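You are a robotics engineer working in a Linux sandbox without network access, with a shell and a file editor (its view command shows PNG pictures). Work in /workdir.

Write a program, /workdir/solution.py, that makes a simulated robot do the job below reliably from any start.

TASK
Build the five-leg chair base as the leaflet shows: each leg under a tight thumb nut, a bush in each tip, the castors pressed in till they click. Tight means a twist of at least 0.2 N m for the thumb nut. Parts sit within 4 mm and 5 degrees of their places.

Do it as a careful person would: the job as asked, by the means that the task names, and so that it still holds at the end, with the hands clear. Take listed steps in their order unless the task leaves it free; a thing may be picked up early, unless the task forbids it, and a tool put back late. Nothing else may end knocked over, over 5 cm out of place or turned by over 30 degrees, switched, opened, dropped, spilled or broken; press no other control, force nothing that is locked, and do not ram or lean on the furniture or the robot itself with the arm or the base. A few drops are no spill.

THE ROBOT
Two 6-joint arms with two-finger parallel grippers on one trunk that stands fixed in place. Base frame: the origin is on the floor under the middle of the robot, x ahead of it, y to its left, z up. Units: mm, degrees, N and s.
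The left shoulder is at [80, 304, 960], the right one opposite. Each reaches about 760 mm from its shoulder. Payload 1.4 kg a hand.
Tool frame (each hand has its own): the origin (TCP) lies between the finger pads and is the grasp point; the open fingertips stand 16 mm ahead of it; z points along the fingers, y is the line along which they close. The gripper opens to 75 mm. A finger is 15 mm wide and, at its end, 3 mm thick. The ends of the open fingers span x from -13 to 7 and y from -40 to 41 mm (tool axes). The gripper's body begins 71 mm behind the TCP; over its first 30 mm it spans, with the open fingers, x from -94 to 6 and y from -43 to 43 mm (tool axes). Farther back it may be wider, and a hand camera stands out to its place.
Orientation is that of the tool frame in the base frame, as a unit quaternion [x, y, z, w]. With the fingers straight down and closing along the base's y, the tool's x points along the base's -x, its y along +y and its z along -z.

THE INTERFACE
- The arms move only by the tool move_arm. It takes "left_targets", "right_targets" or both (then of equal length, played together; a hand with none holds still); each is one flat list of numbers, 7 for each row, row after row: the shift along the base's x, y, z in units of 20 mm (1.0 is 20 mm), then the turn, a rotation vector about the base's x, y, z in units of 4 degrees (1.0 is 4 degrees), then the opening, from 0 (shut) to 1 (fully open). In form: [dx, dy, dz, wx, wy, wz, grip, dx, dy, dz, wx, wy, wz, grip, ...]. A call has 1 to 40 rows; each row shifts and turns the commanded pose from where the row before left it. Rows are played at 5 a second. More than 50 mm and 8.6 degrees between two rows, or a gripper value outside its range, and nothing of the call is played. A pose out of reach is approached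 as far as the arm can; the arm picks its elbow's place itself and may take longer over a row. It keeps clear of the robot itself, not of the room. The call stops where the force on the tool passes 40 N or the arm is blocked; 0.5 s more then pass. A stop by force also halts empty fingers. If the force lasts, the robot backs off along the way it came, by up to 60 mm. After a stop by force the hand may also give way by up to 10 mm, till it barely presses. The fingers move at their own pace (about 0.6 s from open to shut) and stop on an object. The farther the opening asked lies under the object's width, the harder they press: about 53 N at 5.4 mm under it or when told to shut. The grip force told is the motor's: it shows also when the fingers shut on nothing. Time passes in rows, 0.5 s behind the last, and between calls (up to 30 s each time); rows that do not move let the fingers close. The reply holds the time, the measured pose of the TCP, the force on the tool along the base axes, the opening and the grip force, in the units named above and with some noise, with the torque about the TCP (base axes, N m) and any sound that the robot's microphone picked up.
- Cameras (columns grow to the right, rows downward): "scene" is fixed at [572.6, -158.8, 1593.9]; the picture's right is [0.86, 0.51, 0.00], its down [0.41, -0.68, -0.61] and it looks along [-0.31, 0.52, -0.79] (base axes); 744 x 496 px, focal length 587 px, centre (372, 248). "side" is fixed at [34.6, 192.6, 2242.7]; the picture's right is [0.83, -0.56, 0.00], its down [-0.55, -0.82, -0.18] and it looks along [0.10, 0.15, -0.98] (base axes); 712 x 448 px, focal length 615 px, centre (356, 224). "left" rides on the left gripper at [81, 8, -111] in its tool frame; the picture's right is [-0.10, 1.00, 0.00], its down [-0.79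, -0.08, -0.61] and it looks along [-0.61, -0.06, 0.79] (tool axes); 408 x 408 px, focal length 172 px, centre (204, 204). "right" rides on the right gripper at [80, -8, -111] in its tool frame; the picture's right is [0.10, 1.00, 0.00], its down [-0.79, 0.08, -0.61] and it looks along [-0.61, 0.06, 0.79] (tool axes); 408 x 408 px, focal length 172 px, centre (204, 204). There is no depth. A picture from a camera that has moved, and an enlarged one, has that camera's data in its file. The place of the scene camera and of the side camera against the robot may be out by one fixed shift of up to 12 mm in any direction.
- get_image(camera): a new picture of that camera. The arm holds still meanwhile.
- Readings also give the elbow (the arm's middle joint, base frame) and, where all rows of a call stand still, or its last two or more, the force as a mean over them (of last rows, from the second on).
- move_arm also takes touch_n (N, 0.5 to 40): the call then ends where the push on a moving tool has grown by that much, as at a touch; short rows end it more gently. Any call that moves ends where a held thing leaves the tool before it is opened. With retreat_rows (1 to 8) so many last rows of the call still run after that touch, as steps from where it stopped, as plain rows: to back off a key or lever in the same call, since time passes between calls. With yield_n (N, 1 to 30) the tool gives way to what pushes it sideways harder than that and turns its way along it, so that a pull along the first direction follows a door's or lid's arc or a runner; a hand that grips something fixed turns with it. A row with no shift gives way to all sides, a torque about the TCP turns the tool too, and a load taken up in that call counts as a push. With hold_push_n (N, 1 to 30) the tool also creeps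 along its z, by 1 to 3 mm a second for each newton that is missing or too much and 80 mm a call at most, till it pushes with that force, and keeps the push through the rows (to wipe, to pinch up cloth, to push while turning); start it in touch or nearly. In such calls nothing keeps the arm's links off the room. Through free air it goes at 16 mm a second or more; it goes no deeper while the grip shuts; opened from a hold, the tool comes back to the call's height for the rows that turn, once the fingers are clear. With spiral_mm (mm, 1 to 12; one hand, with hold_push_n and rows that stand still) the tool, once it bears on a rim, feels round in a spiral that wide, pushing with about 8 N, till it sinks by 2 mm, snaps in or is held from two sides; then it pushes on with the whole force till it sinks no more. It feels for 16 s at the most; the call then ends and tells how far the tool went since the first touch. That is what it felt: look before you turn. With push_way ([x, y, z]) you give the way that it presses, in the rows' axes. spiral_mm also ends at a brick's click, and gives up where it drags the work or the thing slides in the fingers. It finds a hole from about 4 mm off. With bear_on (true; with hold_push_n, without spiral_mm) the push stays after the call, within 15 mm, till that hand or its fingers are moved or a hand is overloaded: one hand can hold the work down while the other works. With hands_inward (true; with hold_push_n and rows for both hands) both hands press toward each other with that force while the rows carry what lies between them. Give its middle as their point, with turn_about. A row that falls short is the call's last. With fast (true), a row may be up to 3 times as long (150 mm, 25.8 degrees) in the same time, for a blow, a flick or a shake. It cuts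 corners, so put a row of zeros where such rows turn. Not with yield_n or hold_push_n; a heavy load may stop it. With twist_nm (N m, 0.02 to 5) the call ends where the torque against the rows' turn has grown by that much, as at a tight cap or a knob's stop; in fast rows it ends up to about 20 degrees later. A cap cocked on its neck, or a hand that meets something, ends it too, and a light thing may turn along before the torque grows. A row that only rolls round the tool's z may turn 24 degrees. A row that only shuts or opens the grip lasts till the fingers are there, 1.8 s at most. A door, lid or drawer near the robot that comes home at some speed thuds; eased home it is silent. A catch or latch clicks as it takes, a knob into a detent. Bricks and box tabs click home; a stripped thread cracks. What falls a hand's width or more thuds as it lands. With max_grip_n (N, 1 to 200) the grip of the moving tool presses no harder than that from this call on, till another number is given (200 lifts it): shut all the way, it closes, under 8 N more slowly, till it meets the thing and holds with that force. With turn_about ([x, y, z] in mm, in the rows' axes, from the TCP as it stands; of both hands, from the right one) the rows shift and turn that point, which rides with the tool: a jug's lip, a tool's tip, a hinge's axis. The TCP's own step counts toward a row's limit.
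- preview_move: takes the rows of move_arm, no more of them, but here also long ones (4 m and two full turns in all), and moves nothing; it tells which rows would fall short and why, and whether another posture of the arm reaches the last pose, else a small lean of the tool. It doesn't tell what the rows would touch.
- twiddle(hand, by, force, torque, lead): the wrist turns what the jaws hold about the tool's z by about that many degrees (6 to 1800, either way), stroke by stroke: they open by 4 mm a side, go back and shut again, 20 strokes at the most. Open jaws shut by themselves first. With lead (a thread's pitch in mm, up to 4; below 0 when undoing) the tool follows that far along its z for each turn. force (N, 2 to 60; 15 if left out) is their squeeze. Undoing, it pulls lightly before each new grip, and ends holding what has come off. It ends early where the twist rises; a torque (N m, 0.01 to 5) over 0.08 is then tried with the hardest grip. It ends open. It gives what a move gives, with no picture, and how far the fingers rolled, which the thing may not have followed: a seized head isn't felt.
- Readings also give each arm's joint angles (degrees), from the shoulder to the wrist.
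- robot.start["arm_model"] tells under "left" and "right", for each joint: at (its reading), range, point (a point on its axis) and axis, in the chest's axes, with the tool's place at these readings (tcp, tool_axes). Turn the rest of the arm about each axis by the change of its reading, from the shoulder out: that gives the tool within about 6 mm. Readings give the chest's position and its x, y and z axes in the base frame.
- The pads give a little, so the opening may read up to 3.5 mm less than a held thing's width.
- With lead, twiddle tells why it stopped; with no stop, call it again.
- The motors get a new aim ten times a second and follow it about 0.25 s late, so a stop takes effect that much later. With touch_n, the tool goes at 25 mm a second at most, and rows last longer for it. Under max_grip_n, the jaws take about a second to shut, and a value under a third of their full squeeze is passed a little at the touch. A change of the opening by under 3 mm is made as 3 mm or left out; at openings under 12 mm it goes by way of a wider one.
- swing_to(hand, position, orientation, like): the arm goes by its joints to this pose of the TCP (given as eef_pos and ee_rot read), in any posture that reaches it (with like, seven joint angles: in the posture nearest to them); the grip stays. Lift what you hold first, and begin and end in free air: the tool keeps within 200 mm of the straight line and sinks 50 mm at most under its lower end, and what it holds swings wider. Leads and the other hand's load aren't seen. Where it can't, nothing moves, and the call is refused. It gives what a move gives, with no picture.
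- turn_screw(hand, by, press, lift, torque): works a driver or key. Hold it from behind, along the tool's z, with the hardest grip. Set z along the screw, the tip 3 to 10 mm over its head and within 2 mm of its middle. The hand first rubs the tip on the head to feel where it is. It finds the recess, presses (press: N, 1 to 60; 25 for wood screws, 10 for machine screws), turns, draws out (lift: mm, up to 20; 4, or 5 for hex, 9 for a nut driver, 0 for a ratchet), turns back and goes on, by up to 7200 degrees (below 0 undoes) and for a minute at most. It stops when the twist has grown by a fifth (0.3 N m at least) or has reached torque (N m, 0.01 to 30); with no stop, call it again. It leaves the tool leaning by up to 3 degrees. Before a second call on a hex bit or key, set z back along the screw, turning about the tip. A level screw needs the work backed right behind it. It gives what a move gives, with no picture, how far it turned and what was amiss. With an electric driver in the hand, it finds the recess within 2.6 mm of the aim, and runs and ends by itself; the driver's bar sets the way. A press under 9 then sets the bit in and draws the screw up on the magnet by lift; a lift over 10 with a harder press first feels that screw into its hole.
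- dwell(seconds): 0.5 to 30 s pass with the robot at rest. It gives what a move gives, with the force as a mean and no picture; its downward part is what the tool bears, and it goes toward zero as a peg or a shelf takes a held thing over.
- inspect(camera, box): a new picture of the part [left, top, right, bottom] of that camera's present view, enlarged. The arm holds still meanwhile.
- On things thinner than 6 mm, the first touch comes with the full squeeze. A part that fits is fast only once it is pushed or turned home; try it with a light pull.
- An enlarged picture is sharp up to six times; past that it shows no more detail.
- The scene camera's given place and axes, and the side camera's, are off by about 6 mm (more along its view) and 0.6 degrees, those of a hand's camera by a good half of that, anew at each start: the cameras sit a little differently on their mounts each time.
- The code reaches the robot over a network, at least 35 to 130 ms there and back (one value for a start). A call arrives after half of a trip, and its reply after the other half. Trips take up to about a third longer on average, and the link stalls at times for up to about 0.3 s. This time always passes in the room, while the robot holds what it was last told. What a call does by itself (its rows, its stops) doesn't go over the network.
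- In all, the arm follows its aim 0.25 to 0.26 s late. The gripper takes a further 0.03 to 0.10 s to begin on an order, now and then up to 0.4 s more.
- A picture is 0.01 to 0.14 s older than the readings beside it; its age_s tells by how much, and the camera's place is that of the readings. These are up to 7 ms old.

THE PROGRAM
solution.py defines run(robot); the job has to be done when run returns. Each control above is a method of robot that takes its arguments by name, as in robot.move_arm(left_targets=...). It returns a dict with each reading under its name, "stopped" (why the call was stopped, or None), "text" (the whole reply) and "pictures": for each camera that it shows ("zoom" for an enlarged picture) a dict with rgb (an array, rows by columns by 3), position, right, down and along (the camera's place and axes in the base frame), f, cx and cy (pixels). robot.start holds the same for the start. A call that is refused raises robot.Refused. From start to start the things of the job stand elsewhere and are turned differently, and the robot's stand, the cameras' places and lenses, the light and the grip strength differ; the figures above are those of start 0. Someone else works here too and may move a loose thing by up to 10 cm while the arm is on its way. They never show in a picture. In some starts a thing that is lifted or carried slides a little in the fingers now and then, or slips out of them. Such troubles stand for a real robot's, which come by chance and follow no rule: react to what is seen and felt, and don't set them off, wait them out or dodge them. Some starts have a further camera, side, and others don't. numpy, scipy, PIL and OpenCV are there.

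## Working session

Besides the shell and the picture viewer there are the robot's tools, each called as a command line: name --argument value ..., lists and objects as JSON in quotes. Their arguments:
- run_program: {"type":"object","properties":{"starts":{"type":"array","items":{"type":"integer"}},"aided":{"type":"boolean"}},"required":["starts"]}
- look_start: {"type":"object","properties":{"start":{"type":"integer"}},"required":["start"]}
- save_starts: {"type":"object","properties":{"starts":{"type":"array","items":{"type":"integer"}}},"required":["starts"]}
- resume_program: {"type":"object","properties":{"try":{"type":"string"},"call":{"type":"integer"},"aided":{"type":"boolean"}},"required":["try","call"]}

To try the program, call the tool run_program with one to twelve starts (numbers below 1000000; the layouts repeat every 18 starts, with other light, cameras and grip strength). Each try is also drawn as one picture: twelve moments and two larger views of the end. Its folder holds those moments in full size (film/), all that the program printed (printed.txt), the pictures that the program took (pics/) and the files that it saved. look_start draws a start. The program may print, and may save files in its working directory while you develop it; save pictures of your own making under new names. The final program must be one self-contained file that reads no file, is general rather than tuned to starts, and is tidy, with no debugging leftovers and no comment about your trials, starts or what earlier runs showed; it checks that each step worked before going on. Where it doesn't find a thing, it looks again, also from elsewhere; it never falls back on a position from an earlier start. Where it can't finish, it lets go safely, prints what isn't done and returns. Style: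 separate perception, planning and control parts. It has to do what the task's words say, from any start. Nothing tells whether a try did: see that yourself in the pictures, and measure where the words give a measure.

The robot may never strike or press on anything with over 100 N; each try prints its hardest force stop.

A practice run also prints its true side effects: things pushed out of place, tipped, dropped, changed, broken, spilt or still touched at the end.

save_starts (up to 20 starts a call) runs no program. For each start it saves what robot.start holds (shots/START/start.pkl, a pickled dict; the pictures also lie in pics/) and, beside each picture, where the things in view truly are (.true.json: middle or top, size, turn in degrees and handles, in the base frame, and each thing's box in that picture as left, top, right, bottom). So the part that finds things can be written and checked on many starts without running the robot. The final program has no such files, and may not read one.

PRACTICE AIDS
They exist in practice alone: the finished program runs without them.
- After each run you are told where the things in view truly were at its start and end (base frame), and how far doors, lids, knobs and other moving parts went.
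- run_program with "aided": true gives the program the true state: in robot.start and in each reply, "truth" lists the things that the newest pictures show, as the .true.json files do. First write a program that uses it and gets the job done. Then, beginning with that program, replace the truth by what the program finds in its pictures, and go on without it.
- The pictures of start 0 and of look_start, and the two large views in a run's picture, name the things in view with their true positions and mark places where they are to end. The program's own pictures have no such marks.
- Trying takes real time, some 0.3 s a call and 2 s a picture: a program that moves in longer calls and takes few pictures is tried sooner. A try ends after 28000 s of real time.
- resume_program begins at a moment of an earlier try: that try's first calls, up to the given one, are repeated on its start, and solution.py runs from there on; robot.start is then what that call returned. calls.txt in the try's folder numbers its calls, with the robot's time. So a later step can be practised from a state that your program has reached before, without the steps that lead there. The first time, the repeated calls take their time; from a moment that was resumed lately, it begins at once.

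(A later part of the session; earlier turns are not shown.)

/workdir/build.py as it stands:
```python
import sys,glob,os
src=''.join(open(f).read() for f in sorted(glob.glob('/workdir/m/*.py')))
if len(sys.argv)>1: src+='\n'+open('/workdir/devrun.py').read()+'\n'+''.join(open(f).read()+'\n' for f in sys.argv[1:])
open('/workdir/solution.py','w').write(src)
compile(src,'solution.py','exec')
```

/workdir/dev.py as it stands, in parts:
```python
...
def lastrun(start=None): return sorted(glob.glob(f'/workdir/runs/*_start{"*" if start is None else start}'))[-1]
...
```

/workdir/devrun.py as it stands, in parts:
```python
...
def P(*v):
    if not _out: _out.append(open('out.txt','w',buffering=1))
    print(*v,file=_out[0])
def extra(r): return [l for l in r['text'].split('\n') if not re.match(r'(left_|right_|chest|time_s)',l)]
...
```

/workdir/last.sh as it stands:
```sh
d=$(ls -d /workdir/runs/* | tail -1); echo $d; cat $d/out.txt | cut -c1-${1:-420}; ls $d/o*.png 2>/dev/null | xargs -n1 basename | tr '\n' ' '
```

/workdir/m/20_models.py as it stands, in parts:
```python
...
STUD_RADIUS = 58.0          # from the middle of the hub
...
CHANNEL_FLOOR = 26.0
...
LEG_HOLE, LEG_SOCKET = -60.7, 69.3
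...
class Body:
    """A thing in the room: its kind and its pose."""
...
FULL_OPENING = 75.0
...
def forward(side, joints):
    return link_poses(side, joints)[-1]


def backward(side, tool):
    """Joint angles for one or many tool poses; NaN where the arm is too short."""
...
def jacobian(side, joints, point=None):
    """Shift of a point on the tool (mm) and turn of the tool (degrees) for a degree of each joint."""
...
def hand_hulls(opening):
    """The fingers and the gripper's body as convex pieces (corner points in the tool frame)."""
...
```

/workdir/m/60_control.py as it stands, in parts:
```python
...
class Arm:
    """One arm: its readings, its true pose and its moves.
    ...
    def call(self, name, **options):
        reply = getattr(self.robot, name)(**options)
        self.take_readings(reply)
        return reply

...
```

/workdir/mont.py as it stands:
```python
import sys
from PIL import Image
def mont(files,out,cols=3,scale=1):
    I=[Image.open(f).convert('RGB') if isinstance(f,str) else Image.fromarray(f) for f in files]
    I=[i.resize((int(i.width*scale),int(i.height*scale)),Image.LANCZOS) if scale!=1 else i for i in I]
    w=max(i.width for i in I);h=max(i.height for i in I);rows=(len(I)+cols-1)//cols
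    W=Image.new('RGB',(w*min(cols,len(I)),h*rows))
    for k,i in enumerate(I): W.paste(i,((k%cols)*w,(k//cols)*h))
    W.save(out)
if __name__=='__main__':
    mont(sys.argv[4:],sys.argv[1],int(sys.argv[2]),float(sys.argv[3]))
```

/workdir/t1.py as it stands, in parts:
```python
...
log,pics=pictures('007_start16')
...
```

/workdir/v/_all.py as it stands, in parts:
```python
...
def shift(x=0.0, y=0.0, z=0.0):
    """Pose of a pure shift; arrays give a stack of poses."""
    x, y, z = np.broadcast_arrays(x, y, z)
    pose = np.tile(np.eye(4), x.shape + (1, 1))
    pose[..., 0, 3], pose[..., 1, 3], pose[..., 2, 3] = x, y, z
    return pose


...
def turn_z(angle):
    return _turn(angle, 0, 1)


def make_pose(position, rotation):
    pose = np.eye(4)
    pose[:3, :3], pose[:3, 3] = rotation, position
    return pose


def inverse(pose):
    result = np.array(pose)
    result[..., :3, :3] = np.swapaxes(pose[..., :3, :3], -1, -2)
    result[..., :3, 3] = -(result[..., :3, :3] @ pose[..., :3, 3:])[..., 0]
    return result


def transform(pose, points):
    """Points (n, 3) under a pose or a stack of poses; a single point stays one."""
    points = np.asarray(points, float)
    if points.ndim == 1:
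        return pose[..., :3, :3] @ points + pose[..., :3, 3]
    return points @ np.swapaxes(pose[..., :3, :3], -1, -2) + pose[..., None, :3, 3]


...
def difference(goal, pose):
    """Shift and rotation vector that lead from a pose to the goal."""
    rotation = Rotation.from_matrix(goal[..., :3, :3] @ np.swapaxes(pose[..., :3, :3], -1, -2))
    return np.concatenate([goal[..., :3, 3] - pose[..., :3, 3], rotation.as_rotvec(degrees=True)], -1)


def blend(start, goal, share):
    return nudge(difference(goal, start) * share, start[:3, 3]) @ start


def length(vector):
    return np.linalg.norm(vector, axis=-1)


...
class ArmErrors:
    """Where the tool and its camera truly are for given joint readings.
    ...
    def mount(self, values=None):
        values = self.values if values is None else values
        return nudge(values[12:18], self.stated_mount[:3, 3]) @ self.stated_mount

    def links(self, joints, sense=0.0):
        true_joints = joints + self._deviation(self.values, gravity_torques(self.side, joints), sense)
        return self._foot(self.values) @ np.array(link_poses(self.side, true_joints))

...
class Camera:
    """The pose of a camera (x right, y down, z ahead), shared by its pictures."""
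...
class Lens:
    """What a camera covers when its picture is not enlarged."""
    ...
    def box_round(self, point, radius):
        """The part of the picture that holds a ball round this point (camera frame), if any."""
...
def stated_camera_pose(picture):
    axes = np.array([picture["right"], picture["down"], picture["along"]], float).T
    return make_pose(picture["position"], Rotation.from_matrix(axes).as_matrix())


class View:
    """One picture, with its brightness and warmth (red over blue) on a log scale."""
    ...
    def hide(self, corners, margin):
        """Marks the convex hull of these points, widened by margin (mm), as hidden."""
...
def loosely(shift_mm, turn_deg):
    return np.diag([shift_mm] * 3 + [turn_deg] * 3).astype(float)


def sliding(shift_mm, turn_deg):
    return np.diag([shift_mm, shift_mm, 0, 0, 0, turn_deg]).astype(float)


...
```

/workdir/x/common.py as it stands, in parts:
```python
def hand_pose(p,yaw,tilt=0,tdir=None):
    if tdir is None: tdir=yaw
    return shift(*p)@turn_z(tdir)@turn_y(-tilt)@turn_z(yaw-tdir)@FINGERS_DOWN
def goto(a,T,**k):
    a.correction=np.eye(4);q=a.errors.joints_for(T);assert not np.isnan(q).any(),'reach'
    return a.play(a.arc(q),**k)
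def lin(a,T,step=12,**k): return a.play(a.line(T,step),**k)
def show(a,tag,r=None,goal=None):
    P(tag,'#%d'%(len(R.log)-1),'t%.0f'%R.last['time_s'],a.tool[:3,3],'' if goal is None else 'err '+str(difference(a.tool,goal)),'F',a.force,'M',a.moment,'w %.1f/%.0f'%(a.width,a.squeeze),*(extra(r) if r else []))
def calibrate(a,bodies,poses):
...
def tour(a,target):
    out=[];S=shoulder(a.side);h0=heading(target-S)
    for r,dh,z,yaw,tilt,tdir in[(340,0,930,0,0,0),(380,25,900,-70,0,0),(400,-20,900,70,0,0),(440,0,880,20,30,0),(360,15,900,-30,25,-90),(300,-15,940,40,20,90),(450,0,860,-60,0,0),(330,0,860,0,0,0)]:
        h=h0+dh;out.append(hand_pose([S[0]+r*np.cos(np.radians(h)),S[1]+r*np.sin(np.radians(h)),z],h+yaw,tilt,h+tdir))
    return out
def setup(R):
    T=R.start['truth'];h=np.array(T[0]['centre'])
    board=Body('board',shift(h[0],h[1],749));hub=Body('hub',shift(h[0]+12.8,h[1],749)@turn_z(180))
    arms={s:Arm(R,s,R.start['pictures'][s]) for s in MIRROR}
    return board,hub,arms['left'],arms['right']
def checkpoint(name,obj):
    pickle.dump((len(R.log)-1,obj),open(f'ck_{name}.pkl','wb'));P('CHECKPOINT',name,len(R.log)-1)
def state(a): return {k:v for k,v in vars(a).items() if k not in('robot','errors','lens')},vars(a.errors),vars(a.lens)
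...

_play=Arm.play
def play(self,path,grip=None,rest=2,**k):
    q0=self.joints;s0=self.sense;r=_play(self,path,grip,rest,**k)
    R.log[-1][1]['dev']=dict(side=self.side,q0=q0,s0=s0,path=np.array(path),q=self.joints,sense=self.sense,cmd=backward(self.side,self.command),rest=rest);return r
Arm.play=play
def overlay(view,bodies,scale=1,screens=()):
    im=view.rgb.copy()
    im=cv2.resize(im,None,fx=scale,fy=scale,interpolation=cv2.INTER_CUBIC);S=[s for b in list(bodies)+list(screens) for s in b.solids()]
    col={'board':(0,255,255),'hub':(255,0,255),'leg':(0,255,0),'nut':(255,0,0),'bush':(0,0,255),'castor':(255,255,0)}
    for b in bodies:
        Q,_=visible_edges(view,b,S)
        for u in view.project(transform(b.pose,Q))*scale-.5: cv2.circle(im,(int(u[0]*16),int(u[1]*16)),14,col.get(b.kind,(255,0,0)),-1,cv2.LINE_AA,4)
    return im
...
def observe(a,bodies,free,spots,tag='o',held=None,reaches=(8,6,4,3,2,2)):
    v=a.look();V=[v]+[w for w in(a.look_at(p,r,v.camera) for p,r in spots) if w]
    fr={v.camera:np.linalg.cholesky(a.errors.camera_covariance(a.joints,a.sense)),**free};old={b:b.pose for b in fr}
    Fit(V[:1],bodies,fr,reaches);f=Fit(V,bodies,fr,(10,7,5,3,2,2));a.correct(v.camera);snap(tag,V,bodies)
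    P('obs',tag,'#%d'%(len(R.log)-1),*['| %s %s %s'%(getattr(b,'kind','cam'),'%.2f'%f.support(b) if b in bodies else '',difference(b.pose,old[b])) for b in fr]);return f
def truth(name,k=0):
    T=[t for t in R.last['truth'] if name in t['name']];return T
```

View /workdir/v/a.png

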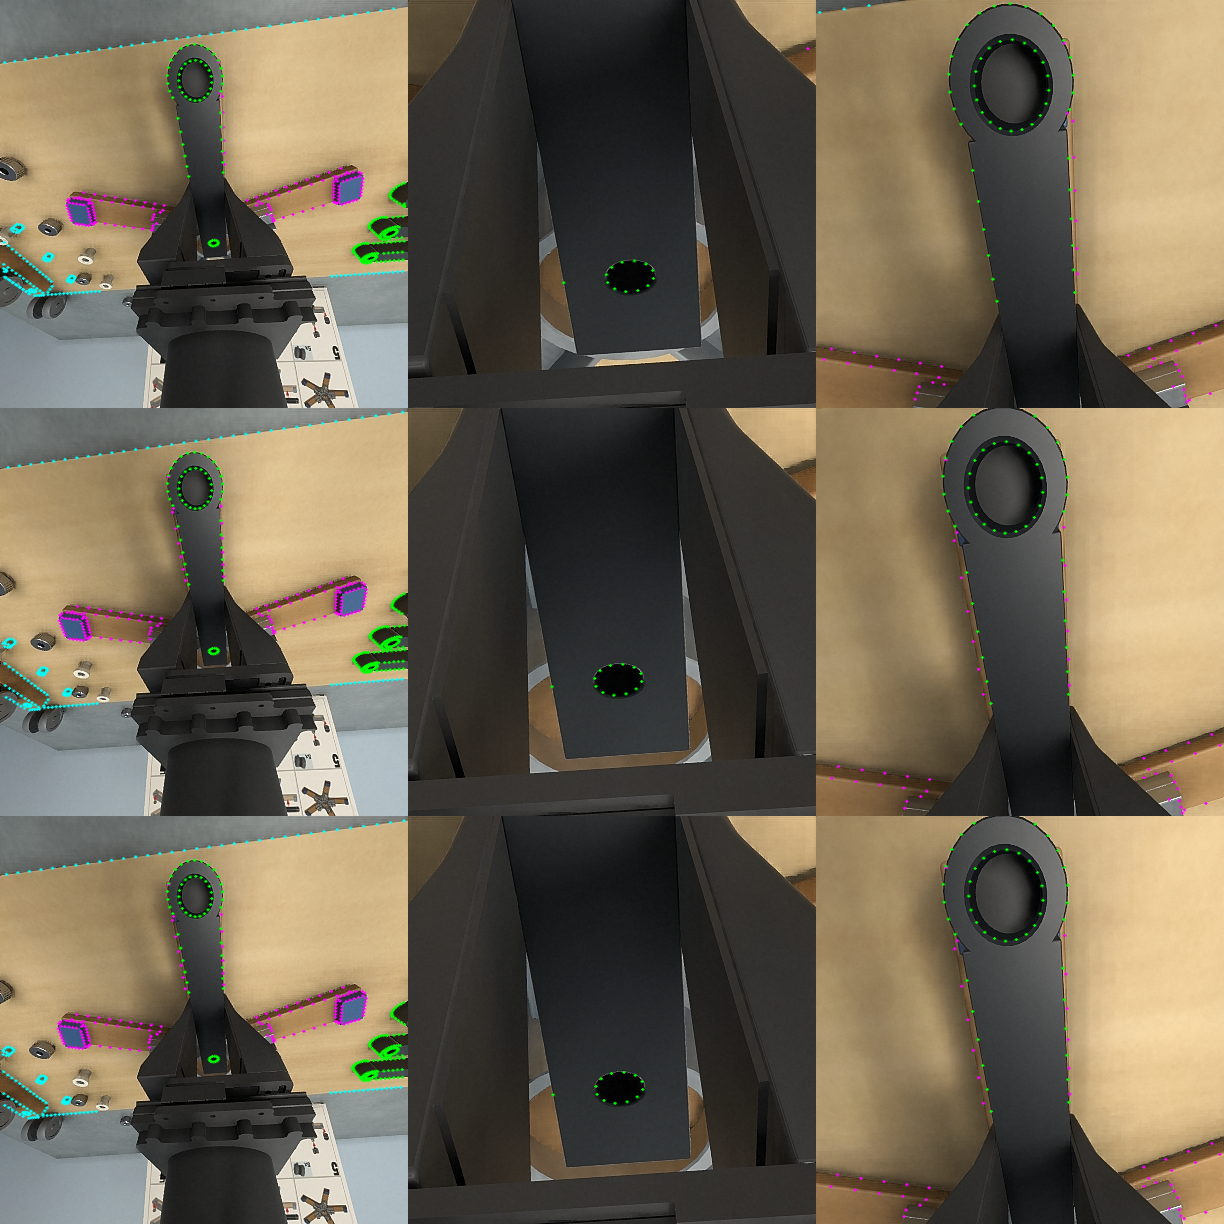

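```bash
cd /workdir; cat > x/e3.py <<'E'
def raw(a,Q,rest=1):
    rows=[]
    for q in Q:
        g=forward(a.side,q);d=difference(g,a.command);a.command=g;rows.append(np.r_[d[:3]/20,d[3:]/4,1])
    rows+=[np.r_[np.zeros(6),1]]*rest
    return a.call('move_arm',**{a.side+'_targets':np.concatenate(rows).tolist()})
def main(R):
    board,hub,L,Rt=setup(R);rng=np.random.default_rng(0);D=[]
    goto(Rt,hand_pose([300,-450,1000],-30))
    goto(L,hand_pose([420,220,880],0));q0=L.joints.copy()
    for n in range(110):
        act=rng.random(6)<.4;s=rng.choice([-1,1],6);q=L.joints.copy();tgt=np.where(act,q0+rng.uniform(-1,1,6),q)
        back=rng.choice([1.5,3.]);rows=rng.choice([1,3]);lead=Arm.LAG*act*s;A=tgt-act*s*(back*np.array([.5,.6,.6,1,1,1.5]))-lead;Bq=tgt+lead
        raw(L,[q,A,A]+[A+(Bq-A)*k/rows for k in range(1,rows+1)]+[Bq]*3,0);q1=L.joints.copy();f1=np.r_[L.force,L.moment]
        D.append(dict(kind='app',act=act,s=s,q=q,cmd=Bq,back=back,rows=rows,q1=q1,f=f1))
    for n in range(110):
        act=rng.random(6)<.4;s=rng.choice([-1,1],6);q=L.joints.copy();s=np.where(abs(q-q0)>2,np.sign(q0-q),s);amp=Arm.LAG*rng.uniform(1.2,3.5,6)*act
        raw(L,[q,q,q+s*amp,q],0);q1=L.joints.copy()
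        D.append(dict(kind='pulse',act=act,s=s,q=q,amp=amp,q1=q1,f=np.r_[L.force,L.moment]))
    pickle.dump(D,open('D.pkl','wb'))
E
python3 build.py x/common.py x/e3.py
```

```text
(no output)
```

run_program --starts '[4]' --aided true

```text
start 4: the program ran to its end; ended at 5 s after 3 calls; force stops 0; side effects: none; picture: runs/012_start4/film.png
truly, at the start (base frame, mm): base hub middle [490.0, 200.0, 779.0], turned -90.0 degrees; base leg middle [345.0, 544.0, 760.0], turned -90.0 degrees; castor bush middle [325.0, -110.0, 760.0], turned -90.0 degrees; base leg middle [409.0, 544.0, 760.0], turned -90.0 degrees; castor bush middle [374.0, -96.0, 760.0], turned 12.0 degrees; base leg middle [473.0, 544.0, 760.0], turned -90.0 degrees; castor bush middle [483.0, -130.0, 760.0], turned -59.0 degrees; base leg middle [537.0, 544.0, 760.0], turned -90.0 degrees; castor bush middle [548.0, -25.0, 760.0], turned 98.0 degrees; base leg middle [601.0, 544.0, 760.0], turned -90.0 degrees; castor bush middle [636.0, -29.0, 760.0], turned 71.0 degrees; thumb nut middle [325.0, -50.0, 757.0], turned -90.0 degrees; braked castor middle [340.0, -180.0, 788.0], turned 0.0 degrees; thumb nut middle [379.0, -38.0, 757.0], turned 83.0 degrees; braked castor middle [447.0, -213.0, 777.0], turned 40.0 degrees; thumb nut middle [477.0, -50.0, 757.0], turned -90.0 degrees
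truly, at the end (base frame, mm): base hub middle [490.0, 200.0, 779.0], turned -90.0 degrees; base leg middle [345.0, 544.0, 760.0], turned -90.0 degrees; castor bush middle [325.0, -110.0, 760.0], turned -90.0 degrees; base leg middle [409.0, 544.0, 760.0], turned -90.0 degrees; castor bush middle [374.0, -96.0, 760.0], turned 12.0 degrees; base leg middle [473.0, 544.0, 760.0], turned -90.0 degrees; castor bush middle [483.0, -130.0, 760.0], turned -59.0 degrees; base leg middle [537.0, 544.0, 760.0], turned -90.0 degrees; castor bush middle [548.0, -25.0, 760.0], turned 98.0 degrees; base leg middle [601.0, 544.0, 760.0], turned -90.0 degrees; castor bush middle [636.0, -29.0, 760.0], turned 71.0 degrees; thumb nut middle [325.0, -50.0, 757.0], turned -90.0 degrees; braked castor middle [340.0, -180.0, 788.0], turned 0.0 degrees; thumb nut middle [379.0, -38.0, 757.0], turned 83.0 degrees; braked castor middle [447.0, -213.0, 777.0], turned 40.0 degrees; thumb nut middle [477.0, -50.0, 757.0], turned -90.0 degrees
call('move_arm',**{a.side+'_targets':np.concatenate(rows).tolist()})
           ~~~~~~^^^^^^^^^^^^^^^^^^^^^^^^^^^^^^^^^^^^^^^^^^^^^^^^^^^^^^^^^^^^^^^^
  File "solution.py", line 843, in call
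    reply = getattr(self.robot, name)(**options)
  File "solution.py", line 919, in call
    try: r=getattr(s.r,name)(**k)
           ~~~~~~~~~~~~~~~~~^^^^^
           ~~~~~~~~~~~~^^
Refused: row 2 steps farther than a row can; nothing moved
```

```bash
cd /workdir; sh last.sh; cat > t3.py <<'E'
from dev import *
D=pickle.load(open(lastrun()+'/D.pkl','rb'))
A=[d for d in D if d['kind']=='app'];Pp=[d for d in D if d['kind']=='pulse']
for j in range(6):
    print('J',j+1,'idle moved: app rms %.3f max %.2f; pulse rms %.3f'%(np.std([d['q1'][j]-d['q'][j] for d in A if not d['act'][j]]),np.max([abs(d['q1'][j]-d['q'][j]) for d in A if not d['act'][j]]),np.std([d['q1'][j]-d['q'][j] for d in Pp if not d['act'][j]])))
    for s in(-1,1):
        t=''
        for rows in(1,3):
            for back in(1.5,3):
                l=[d['cmd'][j]-d['q1'][j] for d in A if d['act'][j] and d['s'][j]==s and d['rows']==rows and d['back']==back]
                t+=' r%d b%.1f: %.2f±%.2f(%d)'%(rows,back,np.mean(l),np.std(l),len(l))
        print('  ',t)
        l=sorted((d['amp'][j],s*(d['q1'][j]-d['q'][j])) for d in Pp if d['act'][j] and d['s'][j]==s);print('     ',' '.join('%.2f:%.2f'%x for x in l))
E
python3 t3.py 2>/dev/null
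```

```text
/workdir/runs/012_start4
Traceback (most recent call last):
  File "solution.py", line 932, in run
    try: main(R)
         ~~~~^^^
  File "solution.py", line 1007, in main
    raw(L,[q,A,A]+[A+(Bq-A)*k/rows for k in range(1,rows+1)]+[Bq]*3,0);q1=L.joints.copy();f1=np.r_[L.force,L.moment]
    ~~~^^^^^^^^^^^^^^^^^^^^^^^^^^^^^^^^^^^^^^^^^^^^^^^^^^^^^^^^^^^^^^^
  File "solution.py", line 999, in raw
    return a.call('move_arm',**{a.side+'_targets':np.concatenate(rows).tolist()})
           ~~~~~~^^^^^^^^^^^^^^^^^^^^^^^^^^^^^^^^^^^^^^^^^^^^^^^^^^^^^^^^^^^^^^^^
  File "solution.py", line 843, in call
    reply = getattr(self.robot, name)(**options)
  File "solution.py", line 919, in call
    try: r=getattr(s.r,name)(**k)
           ~~~~~~~~~~~~~~~~~^^^^^
Refused: row 2 steps farther than a row can; nothing moved
basename: missing operand
Try 'basename --help' for more information.
```

```bash
cd /workdir; sed -i "s/\.tolist()})/.tolist()},fast=True)/" x/e3.py; python3 build.py x/common.py x/e3.py
```

```text
(no output)
```

run_program --starts '[4]' --aided true

```text
start 4: the program ran to its end; ended at 394 s after 222 calls; force stops 0; side effects: none; picture: runs/013_start4/film.png
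truly, at the start (base frame, mm): base hub middle [490.0, 200.0, 779.0], turned -90.0 degrees; base leg middle [345.0, 544.0, 760.0], turned -90.0 degrees; castor bush middle [325.0, -110.0, 760.0], turned -90.0 degrees; base leg middle [409.0, 544.0, 760.0], turned -90.0 degrees; castor bush middle [374.0, -96.0, 760.0], turned 12.0 degrees; base leg middle [473.0, 544.0, 760.0], turned -90.0 degrees; castor bush middle [483.0, -130.0, 760.0], turned -59.0 degrees; base leg middle [537.0, 544.0, 760.0], turned -90.0 degrees; castor bush middle [548.0, -25.0, 760.0], turned 98.0 degrees; base leg middle [601.0, 544.0, 760.0], turned -90.0 degrees; castor bush middle [636.0, -29.0, 760.0], turned 71.0 degrees; thumb nut middle [325.0, -50.0, 757.0], turned -90.0 degrees; braked castor middle [340.0, -180.0, 788.0], turned 0.0 degrees; thumb nut middle [379.0, -38.0, 757.0], turned 83.0 degrees; braked castor middle [447.0, -213.0, 777.0], turned 40.0 degrees; thumb nut middle [477.0, -50.0, 757.0], turned -90.0 degrees
truly, at the end (base frame, mm): base hub middle [490.0, 200.0, 779.0], turned -90.0 degrees; base leg middle [345.0, 544.0, 760.0], turned -90.0 degrees; castor bush middle [325.0, -110.0, 760.0], turned -90.0 degrees; base leg middle [409.0, 544.0, 760.0], turned -90.0 degrees; castor bush middle [374.0, -96.0, 760.0], turned 12.0 degrees; base leg middle [473.0, 544.0, 760.0], turned -90.0 degrees; castor bush middle [483.0, -130.0, 760.0], turned -59.0 degrees; base leg middle [537.0, 544.0, 760.0], turned -90.0 degrees; castor bush middle [548.0, -25.0, 760.0], turned 98.0 degrees; base leg middle [601.0, 544.0, 760.0], turned -90.0 degrees; castor bush middle [636.0, -29.0, 760.0], turned 71.0 degrees; thumb nut middle [325.0, -50.0, 757.0], turned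 -90.0 degrees; braked castor middle [340.0, -180.0, 788.0], turned 0.0 degrees; thumb nut middle [379.0, -38.0, 757.0], turned 83.0 degrees; braked castor middle [447.0, -213.0, 777.0], turned 40.0 degrees; thumb nut middle [477.0, -50.0, 757.0], turned -90.0 degrees
```

```bash
cd /workdir; sh last.sh 2>/dev/null; python3 t3.py 2>/dev/null
```

```text
/workdir/runs/013_start4
J 1 idle moved: app rms 0.080 max 0.28; pulse rms 0.047
    r1 b1.5: -0.26±0.09(4) r1 b3.0: -0.34±0.00(1) r3 b1.5: -0.34±0.08(7) r3 b3.0: -0.29±0.10(6)
      0.36:0.02 0.39:0.00 0.42:0.03 0.46:-0.01 0.47:0.01 0.55:0.03 0.55:0.12 0.58:0.06 0.59:0.06 0.59:0.08 0.60:0.11 0.61:-0.03 0.62:0.11 0.62:0.01 0.62:0.04 0.63:0.09 0.66:0.07 0.71:0.07 0.77:0.14 0.77:0.13 0.80:0.23 0.81:0.21 0.86:0.23
    r1 b1.5: 0.50±0.02(3) r1 b3.0: 0.39±0.08(9) r3 b1.5: 0.43±0.11(5) r3 b3.0: 0.38±0.10(3)
      0.31:0.02 0.33:0.00 0.43:0.02 0.50:0.03 0.51:0.05 0.52:-0.06 0.54:-0.04 0.57:-0.08 0.58:0.03 0.59:0.01 0.61:-0.01 0.62:0.06 0.65:0.11 0.68:0.02 0.69:-0.04 0.69:0.04 0.74:0.02 0.78:-0.00 0.79:0.01 0.81:0.03 0.83:0.10 0.86:0.03 0.87:0.01 0.87:0.02
J 2 idle moved: app rms 0.053 max 0.12; pulse rms 0.032
    r1 b1.5: nan±nan(0) r1 b3.0: -1.73±0.02(6) r3 b1.5: -1.80±0.18(6) r3 b3.0: -1.48±0.03(3)
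      1.49:-0.00 1.53:-0.04 1.53:0.03 1.67:-0.05 1.78:-0.01 1.89:0.01 1.99:0.02 2.05:0.03 2.07:-0.00 2.11:0.03 2.19:-0.01 2.25:0.05 2.30:0.00 2.34:0.03 2.35:0.00 2.41:-0.01 2.41:0.03 2.44:-0.00 2.54:0.06 2.55:0.01 2.57:-0.04 2.80:0.02 2.82:-0.04 2.89:0.07 2.90:-0.01 2.91:0.01 2.96:0.05 3.24:-0.05 3.29:0.04 3.38:0.15 3.45:0.28 3.51:0.39 3.57:0.18 3.59:-0.01 3.71:0.18 3.76:0.39 3.93:0.29 3.97:0.27 4.10:0.40 4.17:0.61 4.20:0.79
    r1 b1.5: 0.98±0.23(9) r1 b3.0: 0.85±0.26(6) r3 b1.5: 1.05±0.19(9) r3 b3.0: 0.85±0.10(5)
      1.60:0.02 2.28:0.46 2.36:0.52 2.93:0.68 3.85:1.02 3.96:1.53
J 3 idle moved: app rms 0.072 max 0.25; pulse rms 0.056
    r1 b1.5: -0.73±0.62(6) r1 b3.0: -0.52±0.35(5) r3 b1.5: -0.53±0.46(7) r3 b3.0: -0.40±0.27(4)
      1.09:0.01 1.18:0.30 1.25:0.29 1.31:0.69 1.39:0.29 1.43:0.16 1.47:0.36 1.63:0.49 1.66:0.46 1.98:0.79 2.01:1.13 2.10:0.40 2.27:1.05 2.43:0.16 2.70:1.26
    r1 b1.5: 0.55±0.30(4) r1 b3.0: 0.73±0.32(9) r3 b1.5: 0.97±0.06(4) r3 b3.0: 0.87±0.23(4)
      1.09:-0.04 1.13:0.29 1.17:0.04 1.18:-0.02 1.29:0.02 1.61:0.04 1.75:-0.03 1.80:-0.06 1.80:0.04 1.87:0.12 1.94:0.84 1.96:0.34 1.99:0.03 2.01:0.42 2.05:0.45 2.23:0.31 2.24:0.42 2.26:0.53 2.30:0.48 2.36:0.79 2.38:0.44 2.46:0.21 2.52:0.46 2.53:0.51 2.58:0.90 2.71:0.79 2.76:0.93 2.78:0.62
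J 4 idle moved: app rms 0.099 max 0.30; pulse rms 0.038
    r1 b1.5: -0.73±0.24(7) r1 b3.0: -0.80±0.21(7) r3 b1.5: -0.79±0.21(7) r3 b3.0: -0.85±0.22(6)
      0.85:0.02 0.85:-0.00 0.87:0.13 0.87:0.02 0.91:0.05 0.95:0.17 0.97:-0.05 0.98:-0.01 1.05:-0.04 1.07:0.02 1.16:0.00 1.17:0.03 1.30:0.09 1.31:0.33 1.36:-0.03 1.41:-0.03 1.54:0.09 1.57:0.38 1.61:0.03 1.62:0.35 1.64:0.19 1.67:0.46 1.89:0.18 1.91:0.23 1.92:0.18 1.96:0.25 2.08:0.23 2.16:0.20
    r1 b1.5: 0.42±0.28(4) r1 b3.0: 0.56±0.33(4) r3 b1.5: 0.40±0.15(8) r3 b3.0: 0.41±0.05(4)
      1.03:0.14 1.21:0.03 1.22:0.27 1.25:0.29 1.27:0.09 1.33:0.19 1.33:-0.05 1.45:0.33 1.47:0.39 1.58:0.25 1.62:0.17 1.72:0.21 1.73:0.62 1.79:0.38 1.93:0.20 2.00:0.40 2.05:0.59 2.13:0.65
J 5 idle moved: app rms 0.061 max 0.18; pulse rms 0.034
    r1 b1.5: -0.64±0.08(3) r1 b3.0: -0.62±0.09(4) r3 b1.5: -0.62±0.11(6) r3 b3.0: -0.52±0.05(2)
      0.73:-0.00 0.76:0.02 0.83:0.03 1.08:0.05 1.17:0.11 1.41:0.20 1.44:0.22 1.72:0.20 1.73:0.31 1.74:0.38 1.77:0.32 1.82:0.38 1.87:0.40
    r1 b1.5: 0.61±0.10(6) r1 b3.0: 0.61±0.11(7) r3 b1.5: 0.53±0.09(4) r3 b3.0: 0.52±0.04(5)
      0.67:0.08 0.76:-0.02 0.78:-0.00 0.83:0.01 0.86:0.01 0.91:-0.02 1.03:0.02 1.08:0.12 1.09:0.09 1.09:-0.03 1.13:0.07 1.16:0.07 1.17:-0.01 1.17:0.09 1.19:0.01 1.20:0.10 1.22:0.11 1.25:0.11 1.26:0.07 1.26:-0.01 1.36:0.11 1.39:0.10 1.47:0.16 1.55:0.19 1.71:0.23 1.72:0.30 1.73:0.37 1.83:0.19 1.89:0.32 1.92:0.41
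J 6 idle moved: app rms 0.043 max 0.12; pulse rms 0.021
    r1 b1.5: -0.42±0.12(5) r1 b3.0: -0.49±0.16(5) r3 b1.5: -0.44±0.11(4) r3 b3.0: -0.43±0.10(7)
      0.75:0.00 1.00:0.19 1.19:0.30 1.35:0.30 1.36:0.36 1.65:0.40 1.71:0.43 1.81:0.50 1.86:0.49
    r1 b1.5: 0.70±0.13(4) r1 b3.0: 0.56±0.15(5) r3 b1.5: 0.64±0.12(15) r3 b3.0: 0.58±0.04(3)
      0.67:-0.00 0.70:0.00 0.74:-0.02 0.82:-0.00 0.83:0.01 0.96:-0.09 0.97:-0.00 0.99:-0.01 1.01:-0.02 1.09:0.02 1.11:0.02 1.11:0.00 1.18:0.06 1.19:-0.00 1.21:-0.01 1.21:0.01 1.25:0.03 1.29:-0.00 1.30:0.02 1.33:0.10 1.33:0.13 1.38:-0.00 1.41:-0.02 1.42:0.11 1.42:0.08 1.52:0.11 1.57:0.09 1.61:0.10 1.66:0.20 1.68:0.30 1.74:0.26 1.82:0.31 1.85:0.22
```

```bash
cd /workdir; cat > m/60_control.py <<'E'


# =============================================================================
# Control
# =============================================================================

class Trouble(Exception):
    """A step could not be done as planned."""


class Arm:
    """One arm: its readings, its true pose and its moves.

    Friction makes a joint trail its command by LAG, and load by a bias that is
    learnt on the way, so every path is played with that much lead. Steps too small
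    for that are made by short kicks of the command.
    """

    LAG = np.array([0.33, 1.3, 0.75, 0.62, 0.57, 0.53])
    KICK_YIELD = np.array([0.6, 0.5, 0.65, 0.35, 0.33, 0.4])
    ROW_SHIFT, ROW_TURN, MAX_ROWS = 48.0, 8.3, 40

    def __init__(self, robot, side, picture):
        self.robot, self.side, self.lens = robot, side, Lens(picture)
        self.take_readings(robot.start)
        self.command, self.grip = forward(side, self.joints), self.width
        self.errors = ArmErrors(side, inverse(self.command) @ stated_camera_pose(picture))
        self.sense, self.correction = np.zeros(6), np.eye(4)
        self.bias = np.array([0.0, -0.3, 0.0, 0.0, 0.0, 0.0])
        self.kick_threshold = np.outer([1.7, 1.7], self.LAG)

    # ---- readings and true poses

    def take_readings(self, reply):
        joints, position, quaternion, force, moment = (
            np.array(reply[f"{self.side}_{name}"], float)
            for name in ("joint angles", "eef_pos", "ee_rot", "contact_force", "moment"))
        joints = np.delete(joints, 2)
        pose = make_pose(position, Rotation.from_quat(quaternion).as_matrix())
        weights = np.array([1.0, 1.0, 1.0, 0.5, 0.5, 0.5])
        slopes = jacobian(self.side, joints) * weights[:, None]
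        miss = difference(pose, forward(self.side, joints)) * weights
        self.joints = joints + np.linalg.solve(slopes.T @ slopes + np.eye(6), slopes.T @ miss)
        self.force, self.moment = force, moment
        self.width, self.squeeze = reply[f"{self.side}_grip_width"], reply[f"{self.side}_finger_force"]

    def tool_at(self, joints):
        return self.correction @ self.errors.links(joints, self.sense)[-1]

    @property
    def tool(self):
        return self.tool_at(self.joints)

    def joints_for(self, tool):
        return self.errors.joints_for(inverse(self.correction) @ tool)

    def correct(self, camera):
        """Takes the camera's fitted pose as the truth round about here."""
        self.correction = camera.pose @ inverse(self.tool @ self.errors.mount()) @ self.correction

    # ---- pictures

    def view(self, picture, camera=None):
        """A view of this arm's camera, in which the hand itself is hidden."""
        view = View(picture, camera or Camera(self.tool @ self.errors.mount()))
        for corners in hand_hulls(self.width):
            view.hide(transform(view.camera.pose @ inverse(self.errors.mount()), corners), 1.0)
        return view

    def look(self):
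        return self.view(self.robot.get_image(camera=self.side)["pictures"][self.side])

    def look_at(self, point, radius, camera=None):
        """An enlarged view round a point, or None where the camera does not cover it."""
        camera = camera or Camera(self.tool @ self.errors.mount())
        box = self.lens.box_round(transform(inverse(camera.pose), point), radius)
        return box and self.view(self.robot.inspect(camera=self.side, box=box)["pictures"]["zoom"], camera)

    # ---- moves

    def call(self, name, **options):
        reply = getattr(self.robot, name)(**options)
        self.take_readings(reply)
        return reply

    def send(self, commands, grip=None, **options):
        """Plays commanded joint angles, a row for each, and returns the last reply."""
        self.grip = float(np.clip(self.grip if grip is None else grip, 0, FULL_OPENING))
        rows, poses = [], [self.command]
        for goal in forward(self.side, commands):
            step = difference(goal, poses[-1])
            count = int(max(length(step[:3]) / self.ROW_SHIFT, length(step[3:]) / self.ROW_TURN)) + 1
            rows += [np.r_[step[:3] / 20 / count, step[3:] / 4 / count, self.grip / FULL_OPENING]] * count
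            poses.append(goal)
        for first in range(0, len(rows), self.MAX_ROWS):
            targets = np.concatenate(rows[first:first + self.MAX_ROWS]).tolist()
            reply = self.call("move_arm", **{f"{self.side}_targets": targets}, **options)
            if reply["stopped"]:
                self.command = self._command_after_stop(np.array(poses), reply["stopped"])
                return reply
        self.command = poses[-1]
        return reply

    def _command_after_stop(self, poses, reason):
        """A stop leaves the command on the played line, as far along as the tool got, or at the tool."""
        read = forward(self.side, self.joints)
        if "line" not in reason:
            return read
        shares = np.linspace(0, 1, 10)[:, None, None, None]
        poses = (poses[:-1] * (1 - shares) + poses[1:] * shares).reshape(-1, 4, 4)
        misses = difference(poses, read)
        nearest = poses[(length(misses[:, :3]) + length(misses[:, 3:])).argmin()]
        return make_pose(nearest[:3, 3], Rotation.from_matrix(nearest[:3, :3]).as_matrix())

    def follow(self, path, grip=None, rest=2, free=True, **options):
        """Moves along a path of joint readings; a move through free air refines the bias."""
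        commands, joints, run = [], self.joints, np.zeros(6)
        for target in path:
            step, joints = target - joints, target
            self.sense = np.clip(self.sense + step / 0.1, -1, 1)
            run = np.where(run * step < 0, 0, run) + step
            commands.append(target + self.bias + self.LAG * np.clip(run / 0.1, -1, 1))
        reply = self.send(commands + commands[-1:] * rest, grip, **options)
        if free and rest >= 2 and not reply["stopped"]:
            self.bias = self.bias + 0.4 * (abs(run) > 1.2) * np.clip(joints - self.joints, -0.8, 0.8)
        return reply

    def set_grip(self, grip, rows=3, **options):
        """Opens or shuts the fingers while the joints are left at ease."""
        return self.send([self.joints + self.bias] * rows, grip, **options)

    def line(self, goal, step=12.0):
        """Joint readings along the straight line from the tool's true pose to the goal."""
        start = self.tool
        way = difference(goal, start)
        count = int(max(length(way[:3]), 4 * length(way[3:])) / step) + 1
        joints = self.joints_for(np.array([blend(start, goal, k / count) for k in range(count + 1)]))
        if np.isnan(joints).any():
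            raise Trouble("out of reach")
        sense = np.clip(self.sense + (joints[-1] - joints[0]) / 0.1, -1, 1)
        return joints[1:] + ArmErrors.BACKLASH * sense

    def arc(self, goal):
        """Joint readings evenly spaced from the present ones to the goal's."""
        count = int(abs(goal - self.joints).max() / 5) + 1
        return self.joints + np.linspace(0, 1, count + 1)[1:, None] * (goal - self.joints)

    def kick(self, steps):
        """Shifts joints by fractions of a degree, and learns how hard a kick that takes."""
        before, ways, kicked = self.joints, (steps > 0).astype(int), np.flatnonzero(steps)
        ease = before + self.bias
        push = np.sign(steps) * self.kick_threshold[ways, np.arange(6)] + steps / self.KICK_YIELD
        self.send([ease, ease + push, ease])
        moved = self.joints - before
        short = np.sign(steps) * (steps - moved) / self.KICK_YIELD
        self.kick_threshold[ways[kicked], kicked] += 0.5 * np.clip(short, -0.6, 0.6)[kicked]
        self.kick_threshold = np.clip(self.kick_threshold, 0.7 * self.LAG, 4 * self.LAG)
        self.sense = np.clip(self.sense + np.where(steps != 0, moved, 0) / 0.1, -1, 1)

    def dip_angle(self, point, height):
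        """The turn of the shoulder alone that takes a point (tool frame) to that height."""
        angle = 0.0
        for _ in range(3):
            joints = self.joints + angle * np.eye(6)[1]
            place = transform(self.tool_at(joints), point)
            angle += (height - place[2]) / jacobian(self.side, joints, place)[2, 1]
        return angle

    def dip(self, point, height, push=0.0, **options):
        """Lowers or lifts by the shoulder alone, so that the other joints stay exactly put."""
        angle = self.dip_angle(point, height)
        lever = abs(jacobian(self.side, self.joints)[2, 1]) * 0.0573
        lead = np.sign(angle) * self.LAG[1] + push * lever / 1.4
        ease, count = self.joints + self.bias, int(abs(angle) / 0.6) + 1
        turns = np.r_[0, lead * 0.7, lead + np.linspace(0, angle, count + 1)[1:], lead + angle]
        self.sense[1] = np.sign(angle)
        return self.send(ease + turns[:, None] * np.eye(6)[1], **options)

    def trim(self, goal, point, tolerance, yaw_matters=True):
        """Kicks the joints till a dip would take the point (tool frame) through its place at the goal."""
        target = transform(goal, point)
        for _ in range(10):
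            joints = self.joints + self.dip_angle(point, target[2]) * np.eye(6)[1]
            tool = self.tool_at(joints)
            miss = np.r_[target - transform(tool, point), difference(goal, tool)[3:]]
            weights = np.array([1, 1, 10, 0.4, 0.4, 0.6 * yaw_matters + 0.01])
            coarse = length(miss[:2]) > 1.2 or length(miss[3:] * weights[3:]) > 0.6
            if length(miss[:2]) < tolerance and not coarse:
                return True
            costs = np.array([0.3, 0.01, 0.6, 0.2, 0.2, 0.3] if coarse else [1e3, 0.01, 1e3, 0.2, 0.2, 1e3])
            slopes = jacobian(self.side, joints, transform(tool, point)) * weights[:, None]
            steps = np.linalg.solve(slopes.T @ slopes + np.diag(costs ** 2), slopes.T @ (miss * weights))
            steps[1] = 0
            self.kick(np.where(abs(steps) > [0.06, 1, 0.15, 0.03, 0.04, 0.15], np.clip(0.85 * steps, -0.8, 0.8), 0))
        return False
E
python3 - <<'E'
s=open('/workdir/x/common.py').read()
a=s.index('_play=Arm.play');b=s.index('def overlay')
s=s[:a]+'''_follow=Arm.follow
def follow(self,path,*a,**k):
    q0=self.joints;b0=self.bias;r=_follow(self,path,*a,**k)
    R.log[-1][1]['dev']=dict(side=self.side,q0=q0,bias=b0,path=np.array(path),q=self.joints,sense=self.sense,cmd=backward(self.side,self.command));return r
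Arm.follow=follow
_kick=Arm.kick
def kick(self,steps):
    q0=self.joints;_kick(self,steps);R.log[-1][1]['kick']=(steps,self.joints-q0)
    if VERB: P('   kick',steps,self.joints-q0)
Arm.kick=kick;VERB=1
'''+s[b:]
s=s.replace('a.play(','a.follow(')
s=s.replace("*(extra(r) if r else [])","*([l[:150] for l in extra(r) if 'allow a turn' not in l] if r else [])")
s+='''
def resume(path):
    n,obj=pickle.load(open(path,'rb'));return obj
'''
open('/workdir/x/common.py','w').write(s)
E
cat > x/e2.py <<'E'
def insert(L,B,part,goal,point,entry,free,spots,yaw=True,off=(0,0),hover=4):
    """goal(): seated pose of the part; entry: height above the seat at which it meets the rim"""
    grasp=inverse(L.tool)@part.pose
    def see(tag):
        nonlocal grasp
        part.pose=L.tool@grasp;observe(L,B,free(),spots(),tag);grasp=inverse(L.tool)@part.pose
        P('   off',transform(part.pose,point)-transform(goal(),point),difference(part.pose,goal())[3:])
    T=lambda h:shift(off[0],off[1],h)@goal()@inverse(grasp)
    lin(L,T(entry+14),8);see('high')
    lin(L,T(entry+hover),4);show(L,'hover',None,T(entry+hover))
    for k in range(2):
        see('hover');n=len(R.log);ok=L.trim(T(entry),transform(grasp,point),.3,yaw)
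        if len(R.log)==n: break
    L.dip(transform(grasp,point),transform(goal(),point)[2]+entry-5,push=2);show(L,'dip');see('dip')
    return grasp
def main(R):
    board,hub,L,Rt=setup(R)
    goto(Rt,hand_pose([300,-450,1000],-30))
    calibrate(L,[board,hub],tour(L,hub.position))
    legs=[Body('leg',shift(345+64*k,544,749)@turn_z(-90)) for k in range(5)];leg=legs[0];B=[board,hub]+legs
    G=hand_pose([-22,0,22],180)   # tool in the leg's frame, camera over the socket
    T=leg.pose@G;goto(L,shift(z=45)@T,grip=46,rest=3)
    observe(L,B,{leg:sliding(3,2)},[(leg.position,70)],'pick');T=leg.pose@G
    r=lin(L,T,6);show(L,'at leg',r,T)
    r=L.set_grip(0);show(L,'shut',r,T)
    grasp=inverse(L.tool)@leg.pose
    r=lin(L,shift(z=90)@T);show(L,'lift',r)
    goal=lambda:hub.pose@shift(STUD_RADIUS-LEG_HOLE,0,CHANNEL_FLOOR)
    goto(L,shift(z=70)@goal()@inverse(grasp));leg.pose=L.tool@grasp
    checkpoint('a',(state(L),state(Rt),[b.pose for b in B]))
    for off in[(0,0),(0,.8),(-1.2,0),(0,-1.6),(2,0),(0,0)]:
        P('=== OFF',off)
        grasp=insert(L,B,leg,goal,[LEG_HOLE,0,0],34,lambda:{hub:sliding(2,1),leg:loosely(1.5,1.)},lambda:[(transform(leg.pose,[LEG_HOLE,0,5]),40)],off=off)
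        if off!=(0,0) or not 'first' in dir(): lin(L,shift(z=25)@L.tool,5,free=False);leg.pose=L.tool@grasp;first=1
    T=shift(z=-2)@goal()@inverse(grasp);r=lin(L,T,4,free=False);show(L,'down',r,T);leg.pose=L.tool@grasp
    observe(L,B,{hub:sliding(2,1),leg:loosely(2,1.5)},[],'down');P('off',difference(leg.pose,goal()))
    L.set_grip(45);lin(L,shift(z=50)@L.tool);leg.pose=goal()
    observe(L,B,{hub:sliding(2,1),leg:loosely(2,1.5)},[(leg.position,70)],'done');P('off',difference(leg.pose,goal()))
    checkpoint('b',(state(L),state(Rt),[b.pose for b in B]))
    P(truth('leg')[0],truth('hub'),L.bias,L.kick_threshold)
E
python3 build.py x/common.py x/e2.py
```

```text
(no output)
```

run_program --starts '[4]' --aided true

```text
start 4: the program ran to its end; ended at 166 s after 155 calls; force stops 0; side effects: none; picture: runs/014_start4/film.png
truly, at the start (base frame, mm): base hub middle [490.0, 200.0, 779.0], turned -90.0 degrees; base leg middle [345.0, 544.0, 760.0], turned -90.0 degrees; castor bush middle [325.0, -110.0, 760.0], turned -90.0 degrees; base leg middle [409.0, 544.0, 760.0], turned -90.0 degrees; castor bush middle [374.0, -96.0, 760.0], turned 12.0 degrees; base leg middle [473.0, 544.0, 760.0], turned -90.0 degrees; castor bush middle [483.0, -130.0, 760.0], turned -59.0 degrees; base leg middle [537.0, 544.0, 760.0], turned -90.0 degrees; castor bush middle [548.0, -25.0, 760.0], turned 98.0 degrees; base leg middle [601.0, 544.0, 760.0], turned -90.0 degrees; castor bush middle [636.0, -29.0, 760.0], turned 71.0 degrees; thumb nut middle [325.0, -50.0, 757.0], turned -90.0 degrees; braked castor middle [340.0, -180.0, 788.0], turned 0.0 degrees; thumb nut middle [379.0, -38.0, 757.0], turned 83.0 degrees; braked castor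 middle [447.0, -213.0, 777.0], turned 40.0 degrees; thumb nut middle [477.0, -50.0, 757.0], turned -90.0 degrees
truly, at the end (base frame, mm): base hub middle [490.0, 200.0, 779.0], turned -90.0 degrees; base leg middle [384.0, 200.0, 786.0], turned -180.0 degrees; castor bush middle [325.0, -110.0, 760.0], turned -90.0 degrees; base leg middle [409.0, 544.0, 760.0], turned -90.0 degrees; castor bush middle [374.0, -96.0, 760.0], turned 12.0 degrees; base leg middle [473.0, 544.0, 760.0], turned -90.0 degrees; castor bush middle [483.0, -130.0, 760.0], turned -59.0 degrees; base leg middle [537.0, 544.0, 760.0], turned -90.0 degrees; castor bush middle [548.0, -25.0, 760.0], turned 98.0 degrees; base leg middle [601.0, 544.0, 760.0], turned -90.0 degrees; castor bush middle [636.0, -29.0, 760.0], turned 71.0 degrees; thumb nut middle [325.0, -50.0, 757.0], turned -90.0 degrees; braked castor middle [340.0, -180.0, 788.0], turned 0.0 degrees; thumb nut middle [379.0, -38.0, 757.0], turned 83.0 degrees; braked castor middle [447.0, -213.0, 777.0], turned 40.0 degrees; thumb nut middle [477.0, -50.0, 757.0], turned -90.0 degrees
```

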